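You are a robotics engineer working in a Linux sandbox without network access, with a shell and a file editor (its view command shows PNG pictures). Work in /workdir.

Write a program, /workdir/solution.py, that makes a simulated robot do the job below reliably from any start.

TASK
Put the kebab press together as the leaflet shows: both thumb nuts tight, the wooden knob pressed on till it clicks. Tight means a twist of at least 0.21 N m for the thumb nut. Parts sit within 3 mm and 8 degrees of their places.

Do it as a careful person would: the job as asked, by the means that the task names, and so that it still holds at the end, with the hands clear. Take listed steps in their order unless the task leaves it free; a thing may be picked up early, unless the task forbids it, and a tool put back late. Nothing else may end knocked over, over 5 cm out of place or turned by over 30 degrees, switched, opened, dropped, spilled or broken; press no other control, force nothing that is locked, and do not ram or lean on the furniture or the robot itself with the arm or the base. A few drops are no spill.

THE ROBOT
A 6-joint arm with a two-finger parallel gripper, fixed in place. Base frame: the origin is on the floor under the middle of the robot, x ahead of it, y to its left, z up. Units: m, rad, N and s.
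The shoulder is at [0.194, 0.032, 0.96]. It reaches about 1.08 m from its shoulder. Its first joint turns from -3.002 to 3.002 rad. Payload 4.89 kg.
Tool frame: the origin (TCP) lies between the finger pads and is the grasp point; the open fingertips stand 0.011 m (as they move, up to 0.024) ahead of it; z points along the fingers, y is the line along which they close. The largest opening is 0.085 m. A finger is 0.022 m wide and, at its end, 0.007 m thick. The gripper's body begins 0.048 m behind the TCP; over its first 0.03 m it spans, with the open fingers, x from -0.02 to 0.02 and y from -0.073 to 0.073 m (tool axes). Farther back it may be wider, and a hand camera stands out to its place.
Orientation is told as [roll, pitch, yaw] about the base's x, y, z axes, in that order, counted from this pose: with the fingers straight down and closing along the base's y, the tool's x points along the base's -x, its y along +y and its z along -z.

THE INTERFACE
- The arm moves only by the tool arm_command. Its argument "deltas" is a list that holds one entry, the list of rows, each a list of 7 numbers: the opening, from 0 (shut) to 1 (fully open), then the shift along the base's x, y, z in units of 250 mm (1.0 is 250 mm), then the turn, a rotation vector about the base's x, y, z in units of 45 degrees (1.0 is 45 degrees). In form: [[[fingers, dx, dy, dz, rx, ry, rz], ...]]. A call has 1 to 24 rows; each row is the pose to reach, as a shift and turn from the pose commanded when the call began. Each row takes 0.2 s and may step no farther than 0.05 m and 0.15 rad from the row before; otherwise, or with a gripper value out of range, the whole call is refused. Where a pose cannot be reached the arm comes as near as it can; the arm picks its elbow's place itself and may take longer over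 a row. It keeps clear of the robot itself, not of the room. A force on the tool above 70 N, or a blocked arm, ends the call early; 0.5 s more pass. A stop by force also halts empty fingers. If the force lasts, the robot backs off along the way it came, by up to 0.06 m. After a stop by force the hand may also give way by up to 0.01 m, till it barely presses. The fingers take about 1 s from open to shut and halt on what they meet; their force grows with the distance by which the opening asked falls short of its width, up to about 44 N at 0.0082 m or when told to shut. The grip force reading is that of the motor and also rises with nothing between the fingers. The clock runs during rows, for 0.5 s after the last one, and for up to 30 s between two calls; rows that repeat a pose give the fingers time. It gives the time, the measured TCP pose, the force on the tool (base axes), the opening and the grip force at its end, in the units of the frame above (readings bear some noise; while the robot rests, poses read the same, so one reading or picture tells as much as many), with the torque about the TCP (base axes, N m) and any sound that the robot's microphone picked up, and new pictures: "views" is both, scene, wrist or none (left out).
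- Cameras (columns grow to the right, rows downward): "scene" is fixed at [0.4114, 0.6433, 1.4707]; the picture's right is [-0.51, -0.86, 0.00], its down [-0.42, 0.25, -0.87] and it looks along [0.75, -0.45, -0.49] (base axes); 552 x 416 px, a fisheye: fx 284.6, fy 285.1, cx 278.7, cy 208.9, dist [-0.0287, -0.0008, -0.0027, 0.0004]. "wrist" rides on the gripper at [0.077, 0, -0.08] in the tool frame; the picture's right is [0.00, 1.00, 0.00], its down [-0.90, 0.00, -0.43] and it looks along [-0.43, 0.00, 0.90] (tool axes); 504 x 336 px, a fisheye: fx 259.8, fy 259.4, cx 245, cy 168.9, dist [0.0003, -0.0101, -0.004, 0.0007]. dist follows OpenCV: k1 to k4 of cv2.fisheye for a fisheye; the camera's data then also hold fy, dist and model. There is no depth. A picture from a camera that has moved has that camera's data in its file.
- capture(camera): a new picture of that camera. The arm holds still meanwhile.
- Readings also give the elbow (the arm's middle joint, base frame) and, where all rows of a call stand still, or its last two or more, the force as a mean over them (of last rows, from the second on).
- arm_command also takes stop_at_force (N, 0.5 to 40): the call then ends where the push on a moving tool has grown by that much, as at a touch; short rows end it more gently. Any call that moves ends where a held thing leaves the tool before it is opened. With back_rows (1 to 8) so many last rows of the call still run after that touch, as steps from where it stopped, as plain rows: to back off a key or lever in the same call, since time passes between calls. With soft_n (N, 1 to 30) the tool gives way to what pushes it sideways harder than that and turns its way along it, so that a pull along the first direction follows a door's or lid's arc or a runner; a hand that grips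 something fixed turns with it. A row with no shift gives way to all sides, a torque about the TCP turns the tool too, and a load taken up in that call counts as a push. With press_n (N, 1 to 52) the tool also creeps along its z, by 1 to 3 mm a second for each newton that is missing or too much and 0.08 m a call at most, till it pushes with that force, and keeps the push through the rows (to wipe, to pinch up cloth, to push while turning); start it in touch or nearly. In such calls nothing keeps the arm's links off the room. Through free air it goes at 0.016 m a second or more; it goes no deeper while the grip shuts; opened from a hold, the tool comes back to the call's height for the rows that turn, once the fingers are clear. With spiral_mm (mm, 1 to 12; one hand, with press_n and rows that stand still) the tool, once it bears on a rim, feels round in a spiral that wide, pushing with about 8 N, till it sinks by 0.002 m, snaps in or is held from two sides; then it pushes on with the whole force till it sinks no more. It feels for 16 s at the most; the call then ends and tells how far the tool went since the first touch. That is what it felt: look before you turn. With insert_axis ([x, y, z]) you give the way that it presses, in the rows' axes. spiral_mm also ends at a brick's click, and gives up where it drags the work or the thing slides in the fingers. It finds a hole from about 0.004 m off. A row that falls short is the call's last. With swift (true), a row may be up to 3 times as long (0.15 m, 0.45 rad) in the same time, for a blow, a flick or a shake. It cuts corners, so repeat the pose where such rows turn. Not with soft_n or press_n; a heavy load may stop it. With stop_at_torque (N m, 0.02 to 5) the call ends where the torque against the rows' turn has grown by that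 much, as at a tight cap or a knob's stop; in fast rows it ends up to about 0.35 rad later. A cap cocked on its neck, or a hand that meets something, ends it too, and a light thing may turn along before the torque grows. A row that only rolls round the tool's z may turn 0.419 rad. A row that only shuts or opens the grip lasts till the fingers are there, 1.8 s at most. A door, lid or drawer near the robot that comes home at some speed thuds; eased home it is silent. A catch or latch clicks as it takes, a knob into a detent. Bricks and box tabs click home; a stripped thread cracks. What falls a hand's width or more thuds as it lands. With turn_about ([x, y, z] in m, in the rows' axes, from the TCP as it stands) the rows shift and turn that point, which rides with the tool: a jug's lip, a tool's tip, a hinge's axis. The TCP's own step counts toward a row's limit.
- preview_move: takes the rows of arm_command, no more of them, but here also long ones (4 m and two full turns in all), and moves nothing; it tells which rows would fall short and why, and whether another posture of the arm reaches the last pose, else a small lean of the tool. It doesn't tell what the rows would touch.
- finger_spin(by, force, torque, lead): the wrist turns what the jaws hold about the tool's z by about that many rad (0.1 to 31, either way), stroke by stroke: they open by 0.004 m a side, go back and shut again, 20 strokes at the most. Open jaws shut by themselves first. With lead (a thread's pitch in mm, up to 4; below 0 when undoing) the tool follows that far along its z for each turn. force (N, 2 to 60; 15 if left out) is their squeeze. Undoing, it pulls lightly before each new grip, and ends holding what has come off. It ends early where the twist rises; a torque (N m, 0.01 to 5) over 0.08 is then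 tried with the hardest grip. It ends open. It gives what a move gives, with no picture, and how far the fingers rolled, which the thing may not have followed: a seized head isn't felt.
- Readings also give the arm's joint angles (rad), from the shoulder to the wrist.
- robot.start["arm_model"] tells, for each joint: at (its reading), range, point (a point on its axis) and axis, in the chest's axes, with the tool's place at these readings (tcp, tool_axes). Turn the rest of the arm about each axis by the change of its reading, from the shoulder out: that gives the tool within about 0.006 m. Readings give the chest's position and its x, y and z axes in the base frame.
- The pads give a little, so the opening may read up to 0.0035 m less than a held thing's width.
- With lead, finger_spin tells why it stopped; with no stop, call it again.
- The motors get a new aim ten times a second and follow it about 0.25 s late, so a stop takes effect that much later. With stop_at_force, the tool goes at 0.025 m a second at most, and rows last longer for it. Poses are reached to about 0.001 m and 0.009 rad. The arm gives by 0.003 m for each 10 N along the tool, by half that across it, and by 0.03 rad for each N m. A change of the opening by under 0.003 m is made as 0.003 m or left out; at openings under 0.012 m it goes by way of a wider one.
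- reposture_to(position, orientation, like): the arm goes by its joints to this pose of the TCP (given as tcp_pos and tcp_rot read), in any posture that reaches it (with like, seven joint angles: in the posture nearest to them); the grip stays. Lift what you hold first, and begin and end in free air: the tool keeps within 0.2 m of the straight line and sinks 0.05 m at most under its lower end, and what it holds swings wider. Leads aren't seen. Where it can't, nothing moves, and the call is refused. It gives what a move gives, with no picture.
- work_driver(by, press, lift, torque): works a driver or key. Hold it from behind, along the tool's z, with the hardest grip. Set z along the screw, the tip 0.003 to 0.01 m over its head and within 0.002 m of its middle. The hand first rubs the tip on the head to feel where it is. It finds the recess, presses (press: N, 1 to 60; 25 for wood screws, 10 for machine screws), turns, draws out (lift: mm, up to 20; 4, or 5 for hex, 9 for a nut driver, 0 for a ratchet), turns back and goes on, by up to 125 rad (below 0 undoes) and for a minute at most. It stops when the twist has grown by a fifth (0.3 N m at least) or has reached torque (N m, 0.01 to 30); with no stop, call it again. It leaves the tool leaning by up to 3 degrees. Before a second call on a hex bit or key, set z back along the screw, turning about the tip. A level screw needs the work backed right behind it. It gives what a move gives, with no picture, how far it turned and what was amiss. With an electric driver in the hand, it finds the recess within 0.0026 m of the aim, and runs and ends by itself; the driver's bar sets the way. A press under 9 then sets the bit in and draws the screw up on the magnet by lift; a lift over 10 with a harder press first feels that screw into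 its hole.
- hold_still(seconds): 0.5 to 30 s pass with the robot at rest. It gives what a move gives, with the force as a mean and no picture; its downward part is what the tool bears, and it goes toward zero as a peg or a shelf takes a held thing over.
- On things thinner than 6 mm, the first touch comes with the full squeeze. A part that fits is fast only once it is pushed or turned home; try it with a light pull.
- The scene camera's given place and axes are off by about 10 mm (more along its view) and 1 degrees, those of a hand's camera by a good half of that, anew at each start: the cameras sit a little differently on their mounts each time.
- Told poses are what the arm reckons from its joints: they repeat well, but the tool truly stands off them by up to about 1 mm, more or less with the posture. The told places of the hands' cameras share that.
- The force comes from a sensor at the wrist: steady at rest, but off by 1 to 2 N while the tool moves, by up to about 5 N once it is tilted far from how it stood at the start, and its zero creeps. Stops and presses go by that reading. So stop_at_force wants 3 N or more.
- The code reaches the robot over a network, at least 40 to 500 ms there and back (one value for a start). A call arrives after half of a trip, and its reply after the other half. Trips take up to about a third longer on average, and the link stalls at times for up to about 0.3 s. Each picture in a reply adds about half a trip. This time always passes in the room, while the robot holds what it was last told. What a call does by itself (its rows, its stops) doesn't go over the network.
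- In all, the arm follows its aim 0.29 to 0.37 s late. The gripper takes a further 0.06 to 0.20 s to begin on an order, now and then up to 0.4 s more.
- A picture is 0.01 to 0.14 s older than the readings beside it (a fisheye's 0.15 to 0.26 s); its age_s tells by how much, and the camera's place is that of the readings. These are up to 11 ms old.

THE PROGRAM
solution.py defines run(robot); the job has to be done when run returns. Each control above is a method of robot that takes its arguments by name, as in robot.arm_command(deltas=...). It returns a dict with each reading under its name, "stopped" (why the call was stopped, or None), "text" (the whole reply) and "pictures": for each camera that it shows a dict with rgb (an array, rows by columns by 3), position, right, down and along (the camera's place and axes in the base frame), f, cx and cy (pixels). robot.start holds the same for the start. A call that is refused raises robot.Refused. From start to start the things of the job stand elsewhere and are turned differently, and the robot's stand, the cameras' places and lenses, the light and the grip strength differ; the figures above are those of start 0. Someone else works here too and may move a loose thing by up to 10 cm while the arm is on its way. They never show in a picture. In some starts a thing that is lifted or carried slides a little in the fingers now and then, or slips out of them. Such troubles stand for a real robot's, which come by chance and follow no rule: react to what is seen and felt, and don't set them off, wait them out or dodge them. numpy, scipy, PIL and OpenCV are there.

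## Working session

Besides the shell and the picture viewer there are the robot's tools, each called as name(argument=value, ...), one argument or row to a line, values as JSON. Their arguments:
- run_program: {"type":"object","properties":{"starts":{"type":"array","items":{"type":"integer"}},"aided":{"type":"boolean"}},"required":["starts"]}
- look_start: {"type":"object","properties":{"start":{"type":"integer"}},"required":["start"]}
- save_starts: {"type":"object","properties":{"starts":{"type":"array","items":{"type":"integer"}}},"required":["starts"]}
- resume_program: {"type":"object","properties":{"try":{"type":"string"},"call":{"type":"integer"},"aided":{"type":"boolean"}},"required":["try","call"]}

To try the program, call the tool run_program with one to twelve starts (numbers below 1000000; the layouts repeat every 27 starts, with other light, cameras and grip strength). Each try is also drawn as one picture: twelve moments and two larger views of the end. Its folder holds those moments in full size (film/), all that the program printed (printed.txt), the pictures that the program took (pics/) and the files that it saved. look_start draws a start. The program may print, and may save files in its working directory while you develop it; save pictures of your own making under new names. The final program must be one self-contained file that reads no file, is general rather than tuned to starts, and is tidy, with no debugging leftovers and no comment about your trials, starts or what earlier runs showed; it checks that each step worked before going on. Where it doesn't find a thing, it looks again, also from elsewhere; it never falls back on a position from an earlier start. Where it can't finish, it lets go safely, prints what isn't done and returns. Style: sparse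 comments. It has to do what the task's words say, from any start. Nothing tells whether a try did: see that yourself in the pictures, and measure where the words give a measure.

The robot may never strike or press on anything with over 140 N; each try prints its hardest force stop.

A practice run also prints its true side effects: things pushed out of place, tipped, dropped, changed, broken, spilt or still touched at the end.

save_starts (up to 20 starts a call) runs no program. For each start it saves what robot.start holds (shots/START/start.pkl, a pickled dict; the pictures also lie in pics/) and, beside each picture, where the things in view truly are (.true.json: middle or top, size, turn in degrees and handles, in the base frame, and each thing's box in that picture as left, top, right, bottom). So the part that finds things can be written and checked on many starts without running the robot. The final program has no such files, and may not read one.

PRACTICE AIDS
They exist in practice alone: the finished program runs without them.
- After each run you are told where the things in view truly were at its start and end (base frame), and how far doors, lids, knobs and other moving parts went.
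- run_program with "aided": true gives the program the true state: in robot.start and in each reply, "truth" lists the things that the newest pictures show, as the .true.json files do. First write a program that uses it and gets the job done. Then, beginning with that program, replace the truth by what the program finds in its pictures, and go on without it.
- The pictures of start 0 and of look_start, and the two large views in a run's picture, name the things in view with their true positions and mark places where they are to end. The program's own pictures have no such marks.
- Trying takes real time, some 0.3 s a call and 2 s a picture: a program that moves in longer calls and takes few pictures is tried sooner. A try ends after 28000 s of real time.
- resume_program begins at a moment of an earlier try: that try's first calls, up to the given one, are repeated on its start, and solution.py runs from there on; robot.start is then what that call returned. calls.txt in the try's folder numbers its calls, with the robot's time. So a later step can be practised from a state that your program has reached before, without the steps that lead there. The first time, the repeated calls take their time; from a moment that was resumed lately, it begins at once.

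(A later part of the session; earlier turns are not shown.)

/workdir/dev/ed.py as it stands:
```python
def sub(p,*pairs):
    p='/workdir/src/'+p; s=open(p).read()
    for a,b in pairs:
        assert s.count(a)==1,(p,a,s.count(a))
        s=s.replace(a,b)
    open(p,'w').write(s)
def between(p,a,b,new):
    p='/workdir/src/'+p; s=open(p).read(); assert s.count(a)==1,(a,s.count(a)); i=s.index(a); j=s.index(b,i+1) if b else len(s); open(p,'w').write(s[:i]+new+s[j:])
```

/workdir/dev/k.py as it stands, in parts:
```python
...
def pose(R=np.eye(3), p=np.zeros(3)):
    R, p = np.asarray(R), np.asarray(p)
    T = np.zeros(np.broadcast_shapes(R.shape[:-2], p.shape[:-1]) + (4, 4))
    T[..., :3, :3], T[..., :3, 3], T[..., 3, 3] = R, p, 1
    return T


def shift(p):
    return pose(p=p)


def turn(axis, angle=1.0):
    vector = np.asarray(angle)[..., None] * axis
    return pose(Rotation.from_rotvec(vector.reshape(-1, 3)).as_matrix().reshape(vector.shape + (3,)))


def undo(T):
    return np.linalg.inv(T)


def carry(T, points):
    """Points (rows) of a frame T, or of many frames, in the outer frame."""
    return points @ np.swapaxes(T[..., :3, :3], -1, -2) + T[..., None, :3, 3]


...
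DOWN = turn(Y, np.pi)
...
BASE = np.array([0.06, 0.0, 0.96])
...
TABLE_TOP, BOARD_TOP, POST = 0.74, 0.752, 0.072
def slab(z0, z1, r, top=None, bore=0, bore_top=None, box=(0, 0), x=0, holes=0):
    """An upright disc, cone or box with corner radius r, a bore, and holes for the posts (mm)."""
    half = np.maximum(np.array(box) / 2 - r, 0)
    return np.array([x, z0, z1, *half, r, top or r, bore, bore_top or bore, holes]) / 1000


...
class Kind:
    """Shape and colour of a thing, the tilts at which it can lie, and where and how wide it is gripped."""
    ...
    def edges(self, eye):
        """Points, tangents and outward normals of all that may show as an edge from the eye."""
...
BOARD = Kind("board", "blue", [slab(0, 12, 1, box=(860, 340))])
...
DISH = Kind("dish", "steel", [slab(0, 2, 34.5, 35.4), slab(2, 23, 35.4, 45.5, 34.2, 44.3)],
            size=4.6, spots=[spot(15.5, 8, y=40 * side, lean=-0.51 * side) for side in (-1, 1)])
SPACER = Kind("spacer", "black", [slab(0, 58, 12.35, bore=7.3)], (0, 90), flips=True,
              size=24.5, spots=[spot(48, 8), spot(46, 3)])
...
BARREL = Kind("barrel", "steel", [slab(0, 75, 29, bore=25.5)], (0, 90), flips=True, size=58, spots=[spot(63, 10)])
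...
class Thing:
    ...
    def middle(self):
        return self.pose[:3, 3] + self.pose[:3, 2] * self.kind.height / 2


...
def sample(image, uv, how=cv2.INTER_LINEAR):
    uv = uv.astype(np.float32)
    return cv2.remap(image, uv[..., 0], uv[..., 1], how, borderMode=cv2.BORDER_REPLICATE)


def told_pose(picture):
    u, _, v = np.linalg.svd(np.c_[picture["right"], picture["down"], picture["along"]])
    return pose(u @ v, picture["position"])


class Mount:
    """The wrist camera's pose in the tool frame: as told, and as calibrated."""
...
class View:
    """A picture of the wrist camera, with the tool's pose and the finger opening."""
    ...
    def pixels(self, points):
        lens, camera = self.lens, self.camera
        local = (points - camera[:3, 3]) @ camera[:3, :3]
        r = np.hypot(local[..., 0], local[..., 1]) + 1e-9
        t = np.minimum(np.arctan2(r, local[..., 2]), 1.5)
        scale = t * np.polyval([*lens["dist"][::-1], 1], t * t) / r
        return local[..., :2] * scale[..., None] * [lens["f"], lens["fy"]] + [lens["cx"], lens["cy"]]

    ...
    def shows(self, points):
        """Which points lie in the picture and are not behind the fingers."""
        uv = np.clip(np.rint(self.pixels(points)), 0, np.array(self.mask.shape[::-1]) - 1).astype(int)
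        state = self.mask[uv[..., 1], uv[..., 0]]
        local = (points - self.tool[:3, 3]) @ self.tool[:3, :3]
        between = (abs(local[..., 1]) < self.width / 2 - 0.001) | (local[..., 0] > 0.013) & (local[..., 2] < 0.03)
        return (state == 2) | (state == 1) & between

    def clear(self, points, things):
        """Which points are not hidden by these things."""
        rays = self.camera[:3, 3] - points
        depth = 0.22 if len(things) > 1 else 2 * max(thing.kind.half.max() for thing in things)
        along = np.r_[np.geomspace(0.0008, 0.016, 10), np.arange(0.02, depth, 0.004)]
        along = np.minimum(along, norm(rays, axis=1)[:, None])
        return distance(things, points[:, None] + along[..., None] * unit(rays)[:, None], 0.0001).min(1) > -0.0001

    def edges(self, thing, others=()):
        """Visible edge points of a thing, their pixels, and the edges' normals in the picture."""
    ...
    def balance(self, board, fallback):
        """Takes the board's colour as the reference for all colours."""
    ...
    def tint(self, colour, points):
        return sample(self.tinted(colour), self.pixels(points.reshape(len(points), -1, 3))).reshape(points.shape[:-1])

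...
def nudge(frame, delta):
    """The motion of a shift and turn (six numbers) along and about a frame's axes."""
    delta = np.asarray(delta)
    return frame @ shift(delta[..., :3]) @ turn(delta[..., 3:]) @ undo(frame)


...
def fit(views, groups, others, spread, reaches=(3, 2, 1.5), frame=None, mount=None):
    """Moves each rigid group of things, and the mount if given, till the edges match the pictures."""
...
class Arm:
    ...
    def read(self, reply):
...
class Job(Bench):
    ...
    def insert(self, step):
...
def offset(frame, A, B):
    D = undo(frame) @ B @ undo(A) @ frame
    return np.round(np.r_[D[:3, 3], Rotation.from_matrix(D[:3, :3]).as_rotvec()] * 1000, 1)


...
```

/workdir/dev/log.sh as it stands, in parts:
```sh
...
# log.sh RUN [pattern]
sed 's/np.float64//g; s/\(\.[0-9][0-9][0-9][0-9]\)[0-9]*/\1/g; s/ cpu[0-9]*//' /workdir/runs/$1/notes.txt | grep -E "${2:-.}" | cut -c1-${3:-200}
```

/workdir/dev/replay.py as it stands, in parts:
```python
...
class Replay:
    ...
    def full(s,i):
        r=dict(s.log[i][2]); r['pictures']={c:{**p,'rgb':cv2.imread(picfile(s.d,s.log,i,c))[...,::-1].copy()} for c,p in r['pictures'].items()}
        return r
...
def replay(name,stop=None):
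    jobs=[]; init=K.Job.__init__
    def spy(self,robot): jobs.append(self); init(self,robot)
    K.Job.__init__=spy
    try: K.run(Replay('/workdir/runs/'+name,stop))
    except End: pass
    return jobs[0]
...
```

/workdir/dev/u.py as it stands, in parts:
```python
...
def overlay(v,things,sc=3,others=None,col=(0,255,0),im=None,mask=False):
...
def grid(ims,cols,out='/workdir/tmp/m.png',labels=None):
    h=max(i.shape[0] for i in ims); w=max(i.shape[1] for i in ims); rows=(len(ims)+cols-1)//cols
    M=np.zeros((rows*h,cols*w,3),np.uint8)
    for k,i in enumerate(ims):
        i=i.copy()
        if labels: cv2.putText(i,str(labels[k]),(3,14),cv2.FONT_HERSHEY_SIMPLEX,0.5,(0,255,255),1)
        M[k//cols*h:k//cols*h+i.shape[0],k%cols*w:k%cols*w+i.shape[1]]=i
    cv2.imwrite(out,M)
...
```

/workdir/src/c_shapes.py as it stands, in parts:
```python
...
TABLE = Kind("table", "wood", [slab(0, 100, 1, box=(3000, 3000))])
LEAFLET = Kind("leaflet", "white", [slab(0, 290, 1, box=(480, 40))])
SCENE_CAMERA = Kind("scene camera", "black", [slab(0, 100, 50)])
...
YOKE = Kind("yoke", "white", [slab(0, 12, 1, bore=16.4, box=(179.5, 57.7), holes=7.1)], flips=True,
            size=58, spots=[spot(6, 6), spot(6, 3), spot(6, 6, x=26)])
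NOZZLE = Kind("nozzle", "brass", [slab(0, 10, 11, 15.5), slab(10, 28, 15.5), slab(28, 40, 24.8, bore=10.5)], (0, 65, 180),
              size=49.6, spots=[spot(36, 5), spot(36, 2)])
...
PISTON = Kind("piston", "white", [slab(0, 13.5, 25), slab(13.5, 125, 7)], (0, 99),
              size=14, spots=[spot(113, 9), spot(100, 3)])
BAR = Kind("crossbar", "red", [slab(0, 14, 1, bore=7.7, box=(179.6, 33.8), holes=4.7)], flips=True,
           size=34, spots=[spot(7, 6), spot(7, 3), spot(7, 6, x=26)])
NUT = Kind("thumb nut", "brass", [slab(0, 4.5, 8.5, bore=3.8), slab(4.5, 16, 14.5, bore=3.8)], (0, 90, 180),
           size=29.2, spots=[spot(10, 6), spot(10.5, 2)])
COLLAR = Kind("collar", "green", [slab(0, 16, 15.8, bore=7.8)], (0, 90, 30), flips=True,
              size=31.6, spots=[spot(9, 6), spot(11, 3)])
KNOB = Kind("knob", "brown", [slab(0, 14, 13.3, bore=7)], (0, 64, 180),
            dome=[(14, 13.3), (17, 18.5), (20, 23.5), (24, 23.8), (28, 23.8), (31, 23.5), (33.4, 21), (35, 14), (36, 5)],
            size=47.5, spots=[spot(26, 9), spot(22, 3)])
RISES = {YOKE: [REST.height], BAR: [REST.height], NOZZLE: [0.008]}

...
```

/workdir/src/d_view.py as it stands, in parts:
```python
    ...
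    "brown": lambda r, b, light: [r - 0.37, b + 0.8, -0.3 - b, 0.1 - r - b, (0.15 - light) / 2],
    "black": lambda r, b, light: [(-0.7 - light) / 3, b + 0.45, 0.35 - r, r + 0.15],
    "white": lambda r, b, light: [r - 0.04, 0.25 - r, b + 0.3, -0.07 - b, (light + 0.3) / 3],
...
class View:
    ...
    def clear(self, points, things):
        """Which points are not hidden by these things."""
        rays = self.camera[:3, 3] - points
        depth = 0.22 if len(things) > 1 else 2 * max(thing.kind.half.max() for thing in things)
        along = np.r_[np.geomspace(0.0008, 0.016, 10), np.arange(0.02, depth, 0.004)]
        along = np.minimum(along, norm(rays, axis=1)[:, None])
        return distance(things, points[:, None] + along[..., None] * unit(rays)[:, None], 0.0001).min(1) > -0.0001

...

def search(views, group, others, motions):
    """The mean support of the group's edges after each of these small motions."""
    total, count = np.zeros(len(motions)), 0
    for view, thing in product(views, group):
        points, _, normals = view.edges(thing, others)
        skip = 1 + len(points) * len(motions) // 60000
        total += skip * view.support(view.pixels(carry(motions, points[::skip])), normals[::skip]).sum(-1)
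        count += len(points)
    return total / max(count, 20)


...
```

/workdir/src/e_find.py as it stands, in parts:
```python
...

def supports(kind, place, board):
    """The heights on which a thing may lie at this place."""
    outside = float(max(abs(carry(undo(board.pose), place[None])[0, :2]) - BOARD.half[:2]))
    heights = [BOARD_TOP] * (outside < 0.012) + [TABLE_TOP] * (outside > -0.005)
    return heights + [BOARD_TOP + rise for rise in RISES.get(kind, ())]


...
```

View /workdir/tmp/m.png

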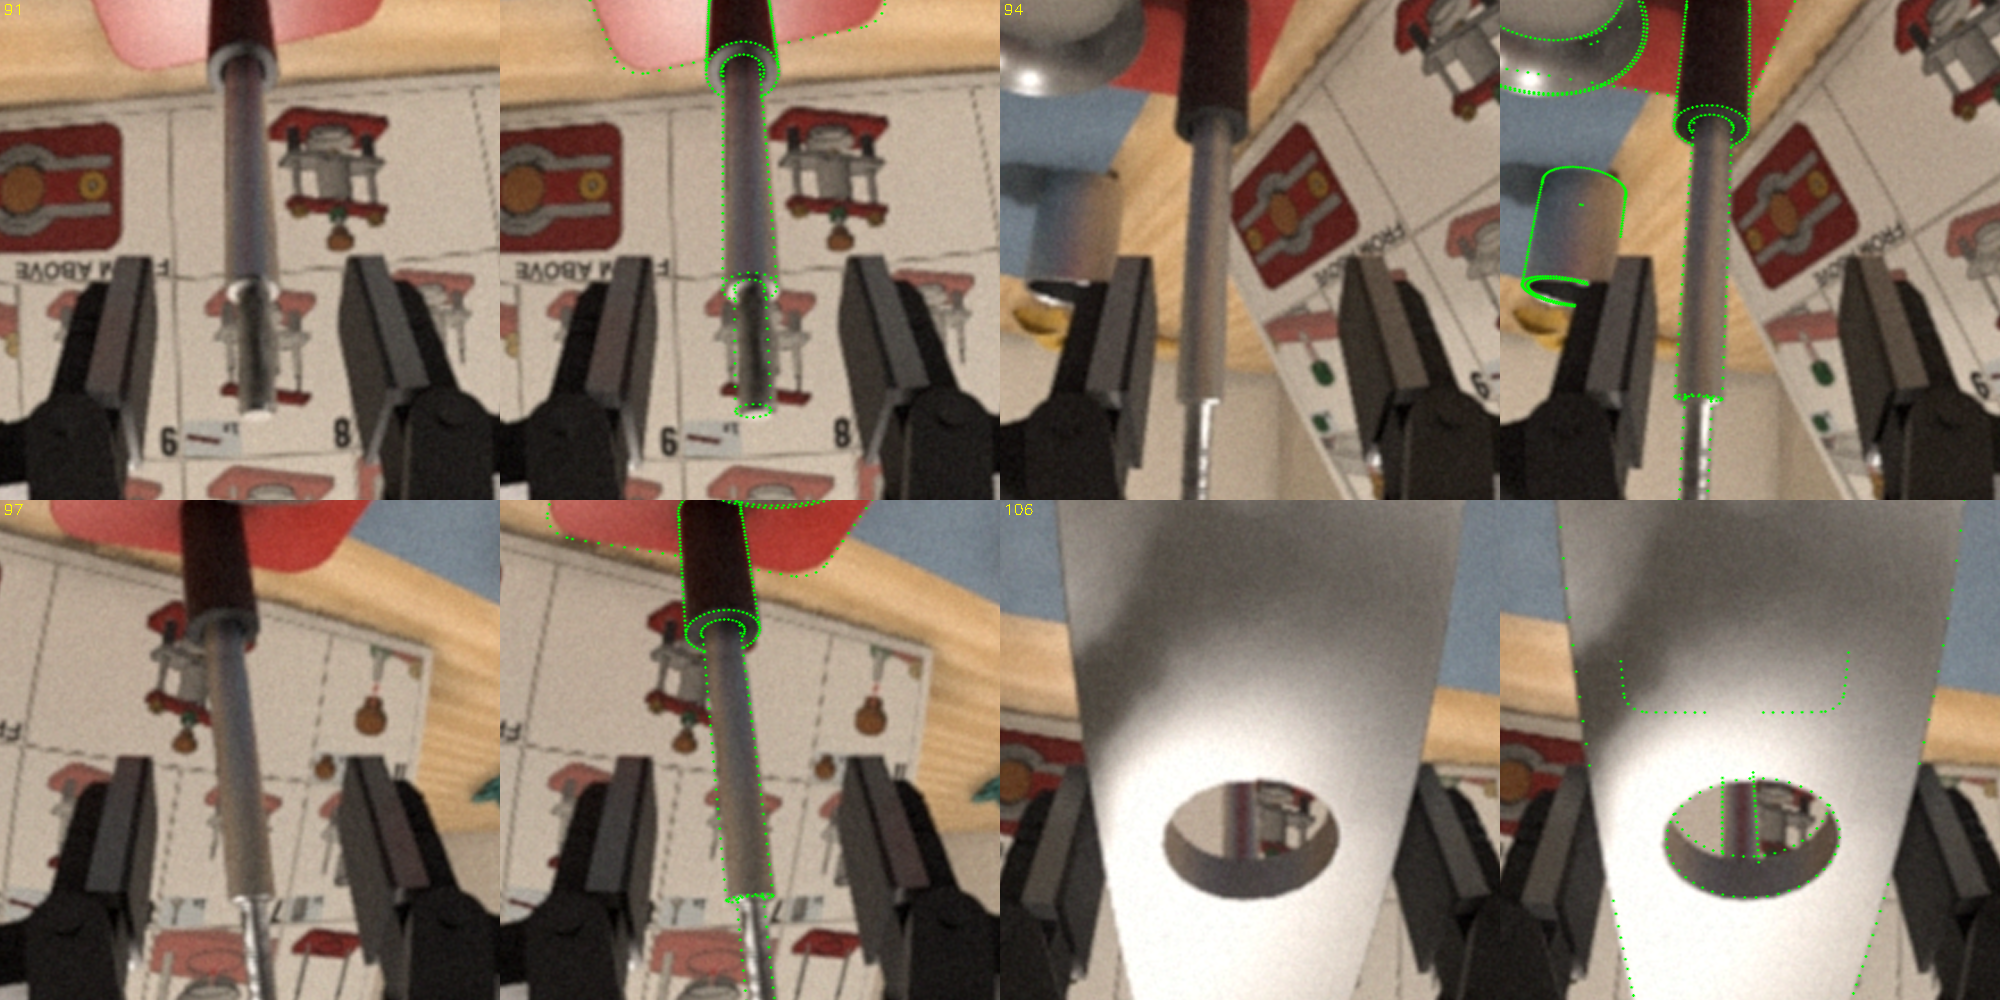

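```bash
cd /workdir/dev && export OMP_NUM_THREADS=1 OPENBLAS_NUM_THREADS=1 && cat > t10.py <<'E'
from replay import *
import io,contextlib
keep={}
insp=K.Job.inspect
def spy(self,part,step):
    r=insp(self,part,step)
    return r
conf=K.Job.confirm
def spy2(self,thing,views,reach=0.003):
    r=conf(self,thing,views,reach)
    if thing.kind is SPACER or thing.kind is BARREL or thing.kind is DISH:
        for v in views:
            P=carry(thing.pose,thing.kind.core); P=P[v.shows(P)]; P=P[v.clear(P,[o for o in self.scenery if o is not thing])]
            c=np.log(sample(cv2.GaussianBlur(v.rgb,(0,0),.8),v.pixels(P)[None])[0]+5)-v.reference
            q=lambda a:np.round(np.percentile(a,[15,50,85]),2)
            print('COL',thing.kind.name,round(thing.middle[2],3),len(P),'r',q(c[:,0]-c[:,1]),'b',q(c[:,2]-c[:,1]),'l',q(c.mean(1)),'tint',v.tint(thing.kind.colour,P).mean().round(2))
    return r
K.Job.confirm=spy2
with contextlib.redirect_stdout(io.StringIO()) as f: replay(sys.argv[1],int(sys.argv[2]))
print('\n'.join(l for l in f.getvalue().split('\n') if 'COL' in l or 'DIV' in l))
E
(python3 t10.py 017_start20 150 > /tmp/a.txt &  python3 t10.py 017_start7 102 > /tmp/b.txt; wait); cat /tmp/a.txt /tmp/b.txt
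```

```text
COL dish 0.764 479 r [0.08 0.1  0.13] b [-0.12 -0.09 -0.07] l [-0.2   0.66  0.7 ] tint 0.74
COL dish 0.782 309 r [0.13 0.14 0.15] b [-0.13 -0.12 -0.11] l [-0.14  0.46  0.59] tint 0.96
COL spacer 0.781 274 r [-0.    0.09  0.15] b [-0.12 -0.08  0.  ] l [-2.13 -0.81 -0.62] tint 0.66
COL spacer 0.799 140 r [0.19 0.33 0.62] b [-0.13 -0.12 -0.1 ] l [-0.97 -0.8  -0.54] tint 0.28
COL spacer 0.781 274 r [0.   0.04 0.14] b [-0.09 -0.02  0.01] l [-1.47 -1.38 -1.16] tint 0.92
COL spacer 0.799 155 r [0.22 0.8  0.96] b [-0.22 -0.14 -0.1 ] l [-1.64 -1.39 -0.54] tint 0.04
COL spacer 0.799 166 r [0.37 0.46 0.58] b [-0.22 -0.16 -0.11] l [-1.54 -1.32 -1.1 ] tint 0.12
COL spacer 0.799 164 r [0.45 0.62 0.79] b [-0.28 -0.16 -0.1 ] l [-1.83 -1.61 -1.37] tint 0.08
COL barrel 0.789 648 r [-0.03  0.04  0.18] b [-0.15 -0.01  0.03] l [-0.77 -0.42 -0.12] tint 0.67
COL barrel 0.878 548 r [0.04 0.1  0.32] b [-0.48 -0.08 -0.01] l [-1.11 -0.35 -0.14] tint 0.34
COL dish 0.764 471 r [-0.02 -0.01  0.  ] b [-0.01  0.    0.01] l [-0.08  0.01  0.04] tint 0.11
COL dish 0.764 465 r [0.15 0.15 0.16] b [-0.15 -0.14 -0.13] l [-0.31  0.16  0.21] tint 1.0
COL dish 0.782 451 r [0.1  0.1  0.14] b [-0.13 -0.05 -0.05] l [-0.03  0.81  0.81] tint 0.45
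COL spacer 0.781 274 r [0.09 0.11 0.15] b [-0.11 -0.04 -0.01] l [-1.3  -1.2  -0.83] tint 0.87
COL spacer 0.799 150 r [0.25 0.63 0.73] b [-0.15 -0.13 -0.11] l [-1.28 -1.13 -0.95] tint 0.12
COL spacer 0.781 274 r [0.04 0.07 0.13] b [-0.1  -0.03 -0.02] l [-1.25 -1.17 -0.9 ] tint 0.87
COL spacer 0.799 146 r [0.21 0.58 0.78] b [-0.13 -0.1  -0.08] l [-1.33 -1.14 -0.84] tint 0.08
COL spacer 0.799 135 r [0.28 0.35 0.48] b [-0.09 -0.07 -0.06] l [-1.53 -1.39 -1.2 ] tint 0.52
COL spacer 0.799 153 r [0.36 0.42 0.47] b [-0.15 -0.13 -0.08] l [-1.56 -1.46 -1.32] tint 0.15
```

```bash
cd /workdir/dev && export OMP_NUM_THREADS=1 OPENBLAS_NUM_THREADS=1 && python3 - <<'E'
import json,glob
seen={}
for d in sorted(glob.glob('/workdir/runs/01[67]_start*')):
    L=json.load(open(d+'/log.json'))
    got={}
    for n,k,r in L:
        if isinstance(r,str): continue
        t=r.get('truth') or []
        for x in (t.get('things',[]) if isinstance(t,dict) else t):
            if not any(w in x['name'] for w in ('spacer','nut','collar','knob','piston','barrel','dish','yoke','crossbar','nozzle','rest','stand')): got[x['name']]=x
    print(d[-12:]); 
    for x in got.values(): print('   ',x)
E
```

```text
s/016_start2
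    {'name': 'blue prep board', 'centre': [0.661, -0.219, 0.746], 'size': [0.86, 0.34, 0.012], 'yaw': -136.0, 'tilt': 0, 'foot_top_z': [0.74, 0.752]}
    {'name': 'leaflet', 'centre': [0.927, -0.443, 0.873], 'size': [0.42, 0.193, 0.265], 'yaw': -130.0, 'tilt': 0, 'foot_top_z': [0.74, 1.005]}
    {'name': 'yellow napkin', 'centre': [0.419, -0.834, 0.758], 'corners': [[0.359, -0.737, 0.745], [0.441, -0.95, 0.741], [0.51, -0.905, 0.742], [0.363, -0.728, 0.753]], 'top_z': 0.818, 'own_corners': [[0.38, -0.829, 0.741], [0.363, -0.728, 0.753], [0.452, -0.907, 0.758], [0.441, -0.95, 0.741]], 'lies_open': 0.2}
    {'name': 'folded red t-shirt', 'centre': [1.199, 0.322, 0.771], 'size': [0.189, 0.229, 0.021], 'yaw': -134.0, 'tilt': 0, 'foot_top_z': [0.761, 0.782]}
    {'name': 'folded grey t-shirt', 'centre': [1.209, 0.318, 0.75], 'size': [0.189, 0.229, 0.021], 'yaw': -136.0, 'tilt': 0, 'foot_top_z': [0.738, 0.762]}
s/016_start5
    {'name': 'blue prep board', 'centre': [0.729, -0.117, 0.746], 'size': [0.86, 0.34, 0.012], 'yaw': -90.0, 'tilt': 0, 'foot_top_z': [0.74, 0.752]}
    {'name': 'leaflet', 'centre': [1.084, -0.07, 0.873], 'size': [0.42, 0.193, 0.265], 'yaw': -85.0, 'tilt': 0, 'foot_top_z': [0.74, 1.005]}
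    {'name': 'yellow napkin', 'centre': [0.987, -0.693, 0.758], 'corners': [[0.876, -0.667, 0.745], [1.084, -0.759, 0.741], [1.101, -0.678, 0.742], [0.872, -0.658, 0.753]], 'top_z': 0.818, 'own_corners': [[0.955, -0.717, 0.741], [0.872, -0.658, 0.753], [1.061, -0.721, 0.758], [1.084, -0.759, 0.741]], 'lies_open': 0.2}
/017_start12
    {'name': 'blue prep board', 'centre': [0.625, -0.2, 0.746], 'size': [0.86, 0.34, 0.012], 'yaw': -90.0, 'tilt': 0, 'foot_top_z': [0.74, 0.752]}
    {'name': 'leaflet', 'centre': [0.974, -0.102, 0.873], 'size': [0.42, 0.193, 0.265], 'yaw': -101.0, 'tilt': 0, 'foot_top_z': [0.74, 1.005]}
/017_start17
    {'name': 'blue prep board', 'centre': [0.795, -0.229, 0.746], 'size': [0.86, 0.34, 0.012], 'yaw': -135.0, 'tilt': 0, 'foot_top_z': [0.74, 0.752]}
    {'name': 'leaflet', 'centre': [1.051, -0.477, 0.873], 'size': [0.42, 0.193, 0.265], 'yaw': -132.0, 'tilt': 0, 'foot_top_z': [0.74, 1.005]}
/017_start20
    {'name': 'blue prep board', 'centre': [0.682, 0.271, 0.746], 'size': [0.86, 0.34, 0.012], 'yaw': -45.0, 'tilt': 0, 'foot_top_z': [0.74, 0.752]}
    {'name': 'leaflet', 'centre': [0.909, 0.515, 0.873], 'size': [0.42, 0.193, 0.265], 'yaw': -43.0, 'tilt': 0, 'foot_top_z': [0.74, 1.005]}
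    {'name': 'yellow napkin', 'centre': [1.294, 0.03, 0.758], 'corners': [[1.197, -0.03, 0.745], [1.409, 0.052, 0.741], [1.364, 0.121, 0.742], [1.188, -0.026, 0.753]], 'top_z': 0.818, 'own_corners': [[1.288, -0.009, 0.741], [1.188, -0.026, 0.753], [1.366, 0.063, 0.758], [1.409, 0.052, 0.741]], 'lies_open': 0.2}
s/017_start3
    {'name': 'blue prep board', 'centre': [0.675, -0.15, 0.746], 'size': [0.86, 0.34, 0.012], 'yaw': -90.0, 'tilt': 0, 'foot_top_z': [0.74, 0.752]}
    {'name': 'leaflet', 'centre': [1.039, -0.108, 0.873], 'size': [0.42, 0.193, 0.265], 'yaw': -100.0, 'tilt': 0, 'foot_top_z': [0.74, 1.005]}
    {'name': 'yellow napkin', 'centre': [0.936, -0.744, 0.758], 'corners': [[0.826, -0.717, 0.745], [1.033, -0.81, 0.741], [1.051, -0.729, 0.742], [0.822, -0.708, 0.753]], 'top_z': 0.818, 'own_corners': [[0.905, -0.767, 0.741], [0.822, -0.708, 0.753], [1.011, -0.772, 0.758], [1.033, -0.81, 0.741]], 'lies_open': 0.2}
s/017_start7
    {'name': 'blue prep board', 'centre': [0.732, -0.302, 0.746], 'size': [0.86, 0.34, 0.012], 'yaw': -93.0, 'tilt': 0, 'foot_top_z': [0.74, 0.752]}
    {'name': 'leaflet', 'centre': [1.088, -0.288, 0.873], 'size': [0.42, 0.193, 0.265], 'yaw': -78.0, 'tilt': 0, 'foot_top_z': [0.74, 1.005]}
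s/017_start9
    {'name': 'blue prep board', 'centre': [0.775, -0.192, 0.746], 'size': [0.86, 0.34, 0.012], 'yaw': -90.0, 'tilt': 0, 'foot_top_z': [0.74, 0.752]}
    {'name': 'leaflet', 'centre': [1.117, -0.18, 0.873], 'size': [0.42, 0.193, 0.265], 'yaw': -86.0, 'tilt': 0, 'foot_top_z': [0.74, 1.005]}
```

```bash
cd /workdir/dev && export OMP_NUM_THREADS=1 OPENBLAS_NUM_THREADS=1 && cat > runs.py <<'E'
"""Views of a debug run without replaying it."""
from replay import *
import re
class Run:
    def __init__(s,name):
        s.d='/workdir/runs/'+name; s.R=Replay(s.d); s.log=s.R.log; s.notes=open(s.d+'/notes.txt').read().split('\n')
        r=s.log[0][2]; tool=pose(Rotation.from_euler("xyz", r["tcp_rot"]).as_matrix(), r["tcp_pos"]) @ DOWN
        s.mount=Mount(undo(tool)@told_pose(r['pictures']['wrist']))
        m=[l for l in s.notes if '] mount' in l][-1]; d=np.array(re.findall(r'-?\d+\.?\d*',m.split('mount')[1]),float)/1000
        s.mount.true=s.mount.told@pose(turn(d[3:])[:3,:3],d[:3])
        s.calls=[i for i,(n,k,r) in enumerate(s.log) if i and not isinstance(r,str) and 'wrist' in r['pictures']]
        b=s.truth('board')[0]; at=shift([*b['centre'][:2],TABLE_TOP])@turn(Z,np.radians(b['yaw']))
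        s.board=Thing(BOARD,at@turn(Z,np.pi*(at[:3,1]@(at[:3,3]-BASE)<0))); s.ref=np.log([100,120,140]); s.view(s.calls[2]); 
    def truth(s,word,i=None):
        for j in (range(len(s.log)) if i is None else range(i,-1,-1)):
            r=s.log[j][2]
            if isinstance(r,str): continue
            t=r.get('truth') or []; t=t.get('things',[]) if isinstance(t,dict) else t
            got=[x for x in t if word in x['name']]
            if got: return got
        return []
    def view(s,i):
        r=s.R.full(i); v=View(r['pictures']['wrist'],r['width'],s.mount); v.balance(s.board,s.ref); v.call=i
        if i==s.calls[2]: s.ref=v.reference
        return v
    def views(s,a,b): return [s.view(i) for i in s.calls if a<=i<=b]
    def at(s,word): return [int(l[1:].split()[0]) for l in s.notes if word in l]
E
cat > t11.py <<'E'
from runs import *
SHEET=Kind("leaflet","white",[slab(0,297,1,box=(420,2))])
ims=[]
for d in sorted(glob.glob('/workdir/runs/01[67]_start*')):
    if not os.path.exists(d+'/notes.txt'): continue
    R=Run(os.path.basename(d)); V=R.views(0,R.at('locate stand')[0])[-7:]
    t=R.truth('leaflet')[0]; yaw=np.radians(t['yaw']); T=shift([*t['centre'][:2],TABLE_TOP])@turn(Z,yaw)@shift([0,-.0965,0])
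    L=Thing(SHEET,R.board.pose@shift([-0.06,0.255,0])@turn(X,-0.47))
    t0=time.time()
    yaws=np.arange(-0.32,0.33,0.04); ys=np.arange(-0.04,0.045,0.005)
    M=nudge(pose(R.board.pose[:3,:3],L.place),[(0,y,0,0,0,a) for y in ys for a in yaws])
    xs=np.linspace(-.17,.17,30)[:,None]*X
    on=carry(M@L.pose,np.vstack([xs+.008*Z,xs+.02*Z])); front=carry(M@L.pose@turn(X,.47),np.vstack([xs-.008*Y,xs-.016*Y]))
    sc=sum((v.shows(on)*v.shows(front)*(v.tint('white',on)-v.tint('white',front))).mean(1) for v in V)
    L.pose=M[sc.argmax()]@L.pose
    e0=offset(T,T,L.pose@turn(X,.47))
    fit(V,[[L]],[],[0.03,0.02,0,0,0,0.1],(20,14,10,7,6,3,2),frame=pose(R.board.pose[:3,:3],L.place))
    print(d[-12:],round(sc.max(),2),e0,offset(T,T,L.pose@turn(X,.47)),round(time.time()-t0,1))
    v=max(V,key=lambda v:len(v.edges(L)[0])); ims.append(overlay(v,[L],1))
grid(ims,4)
E
python3 t11.py
```

```text
/017_start12 2.19 [58.1 -3.2  0.  -0.  -0.  -8. ] [ 56.5   2.2   0.    0.    0.  -25.4] 0.1
/017_start17 2.02 [-58.6   3.8   0.   -0.    0.  -12.4] [-54.    0.5  -0.   -0.   -0.   31.6] 0.1
/017_start20 2.92 [-51.4   0.2   0.   -0.    0.    5.1] [-41.1   4.5   0.    0.   -0.   -1.2] 0.1
s/017_start3 2.32 [-1.4  0.8  0.   0.   0.  14.5] [-1.2  7.5  0.   0.  -0.   4.1] 0.1
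s/017_start7 2.03 [-53.6   2.4   0.    0.   -0.  -21.8] [-52.9   3.9  -0.   -0.   -0.   14.9] 0.1
s/017_start9 1.94 [-54.6   3.1   0.    0.   -0.  -29.8] [-63.2   4.9   0.    0.    0.  -16.3] 0.1
```

View /workdir/tmp/m.png

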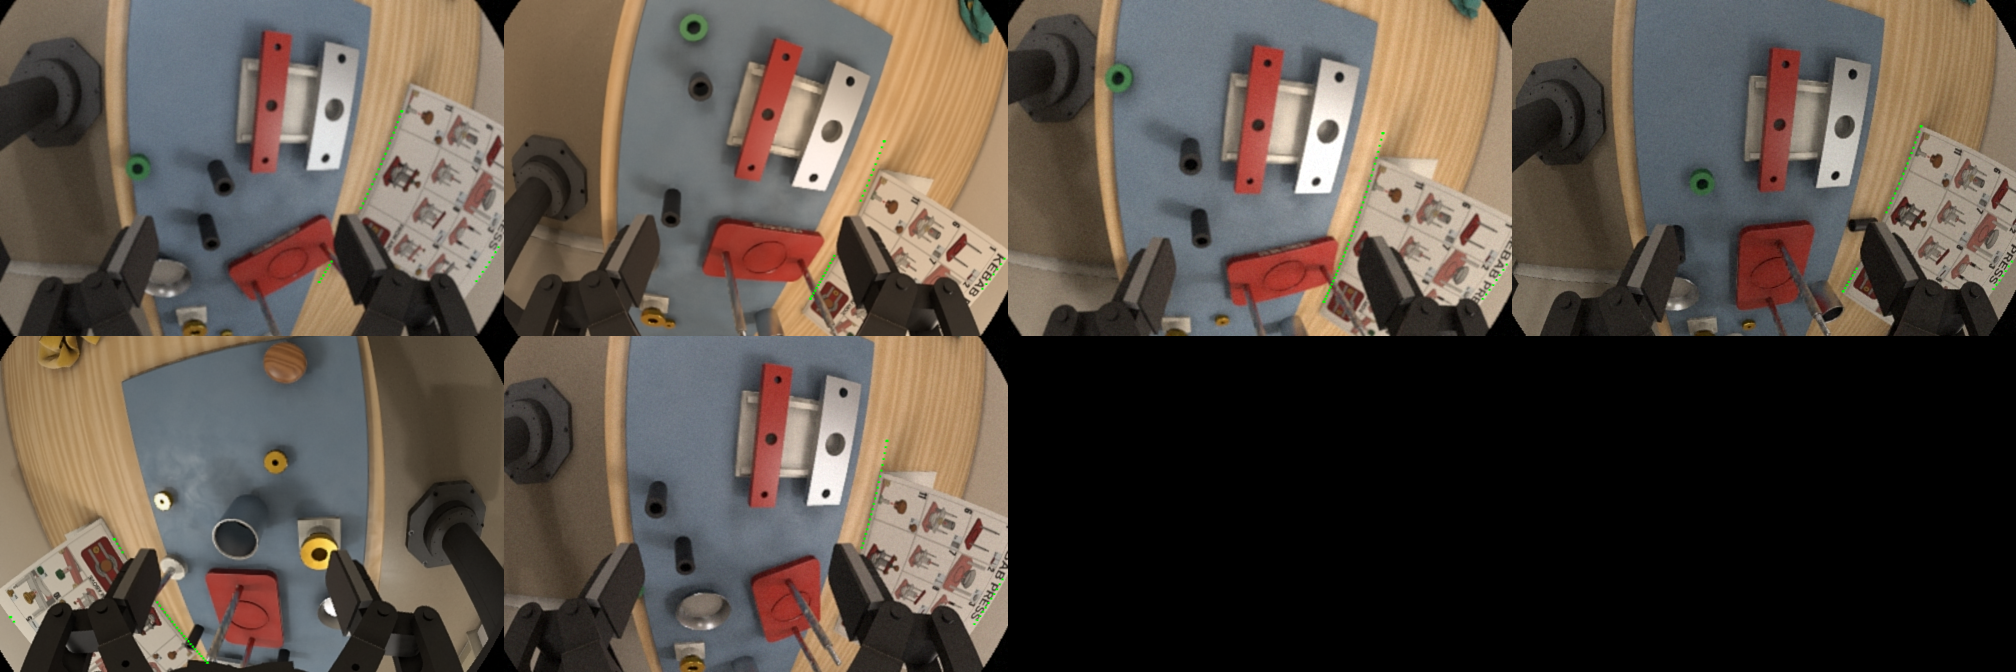

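```bash
cd /workdir/dev && export OMP_NUM_THREADS=1 OPENBLAS_NUM_THREADS=1 && cp -r ../src ../tmp/src_017 && cat > /tmp/e1.py <<'E'
import sys; sys.path.insert(0,'/workdir/dev')
from ed import *
sub('c_shapes.py',
 ('LEAFLET = Kind("leaflet", "white", [slab(0, 290, 1, box=(480, 40))])','LEAFLET = Kind("leaflet", "white", [slab(0, 305, 1, box=(460, 16))])'),
 ('RISES = {','PARTS = (BAR, NOZZLE, COLLAR, NUT, NUT, KNOB, YOKE, SPACER, SPACER, PISTON, DISH, BARREL)\nRISES = {'))
sub('d_view.py',
 ('[(-0.7 - light) / 3, b + 0.45, 0.35 - r, r + 0.15]','[(-0.7 - light) / 3, b + 0.45, np.maximum(0.35 - r, (-1 - light) / 3), r + 0.15]'),
 ('depth = 0.22 if len(things) > 1 else 2 * max(thing.kind.half.max() for thing in things)','depth = 0.3 if len(things) > 1 else 2 * max(thing.kind.half.max() for thing in things)'),
 ('def search(views, group, others, motions):','def search(views, group, others, motions, effort=60000):'),
 ('len(motions) // 60000','len(motions) // effort'))
sub('e_find.py',
 ('def supports(kind, place, board):','''def leaflet_pose(views, board):
    """Where the leaflet leans behind the board: white above its foot, and not in front of it."""
    trials = np.array(list(product(np.arange(-0.12, 0.03, 0.02), np.arange(0.21, 0.31, 0.005), np.arange(-0.36, 0.37, 0.04))))
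    feet = board.pose @ shift(trials * [1, 1, 0]) @ turn(Z, trials[:, 2])
    foot, lean = np.linspace(-0.205, 0.205, 30)[:, None] * X, turn(X, -0.47)
    on, before = carry(feet @ lean, np.vstack([foot + 0.008 * Z, foot + 0.02 * Z])), carry(feet, np.vstack([foot - 0.008 * Y, foot - 0.016 * Y]))
    scores = sum(view.shows(on) * view.shows(before) * (view.tint("white", on) - view.tint("white", before)) for view in views)
    return feet[scores.sum(1).argmax()] @ lean


def supports(kind, place, board):'''))
E
python3 /tmp/e1.py && cat > t11.py <<'E'
from runs import *
for d in sorted(glob.glob('/workdir/runs/01[67]_start*')):
    if not os.path.exists(d+'/notes.txt'): continue
    R=Run(os.path.basename(d)); V=R.views(0,R.at('locate stand')[0])[-7:]
    t=R.truth('leaflet')[0]; yaw=np.radians(t['yaw']); T=shift([*t['centre'][:2],TABLE_TOP])@turn(Z,yaw)@shift([0,-.0965,0])
    t0=time.time(); print(d[-12:],offset(T,T,leaflet_pose(V,R.board)@turn(X,.47)),(undo(R.board.pose)@T)[:3,3],round(time.time()-t0,1))
E
python3 t11.py
```

```text
/017_start12 [ -2.7  -4.9   0.   -0.   -0.  -48. ] [-0.1164  0.2543  0.    ] 0.5
/017_start17 [  1.3   0.6   0.   -0.   -0.  -12.4] [-0.0013  0.2593  0.    ] 0.3
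/017_start20 [ 8.6 -1.9  0.   0.  -0.   5.1] [-0.0087  0.2366  0.    ] 0.4
s/017_start3 [-1.4  0.8  0.   0.   0.  14.5] [-0.0588  0.269   0.    ] 0.4
s/017_start7 [ 8.3  1.3  0.  -0.   0.  18.2] [-0.0076  0.2616  0.    ] 0.3
s/017_start9 [  5.6   3.9   0.    0.   -0.  -29.8] [-0.0053  0.2457  0.    ] 0.4
```

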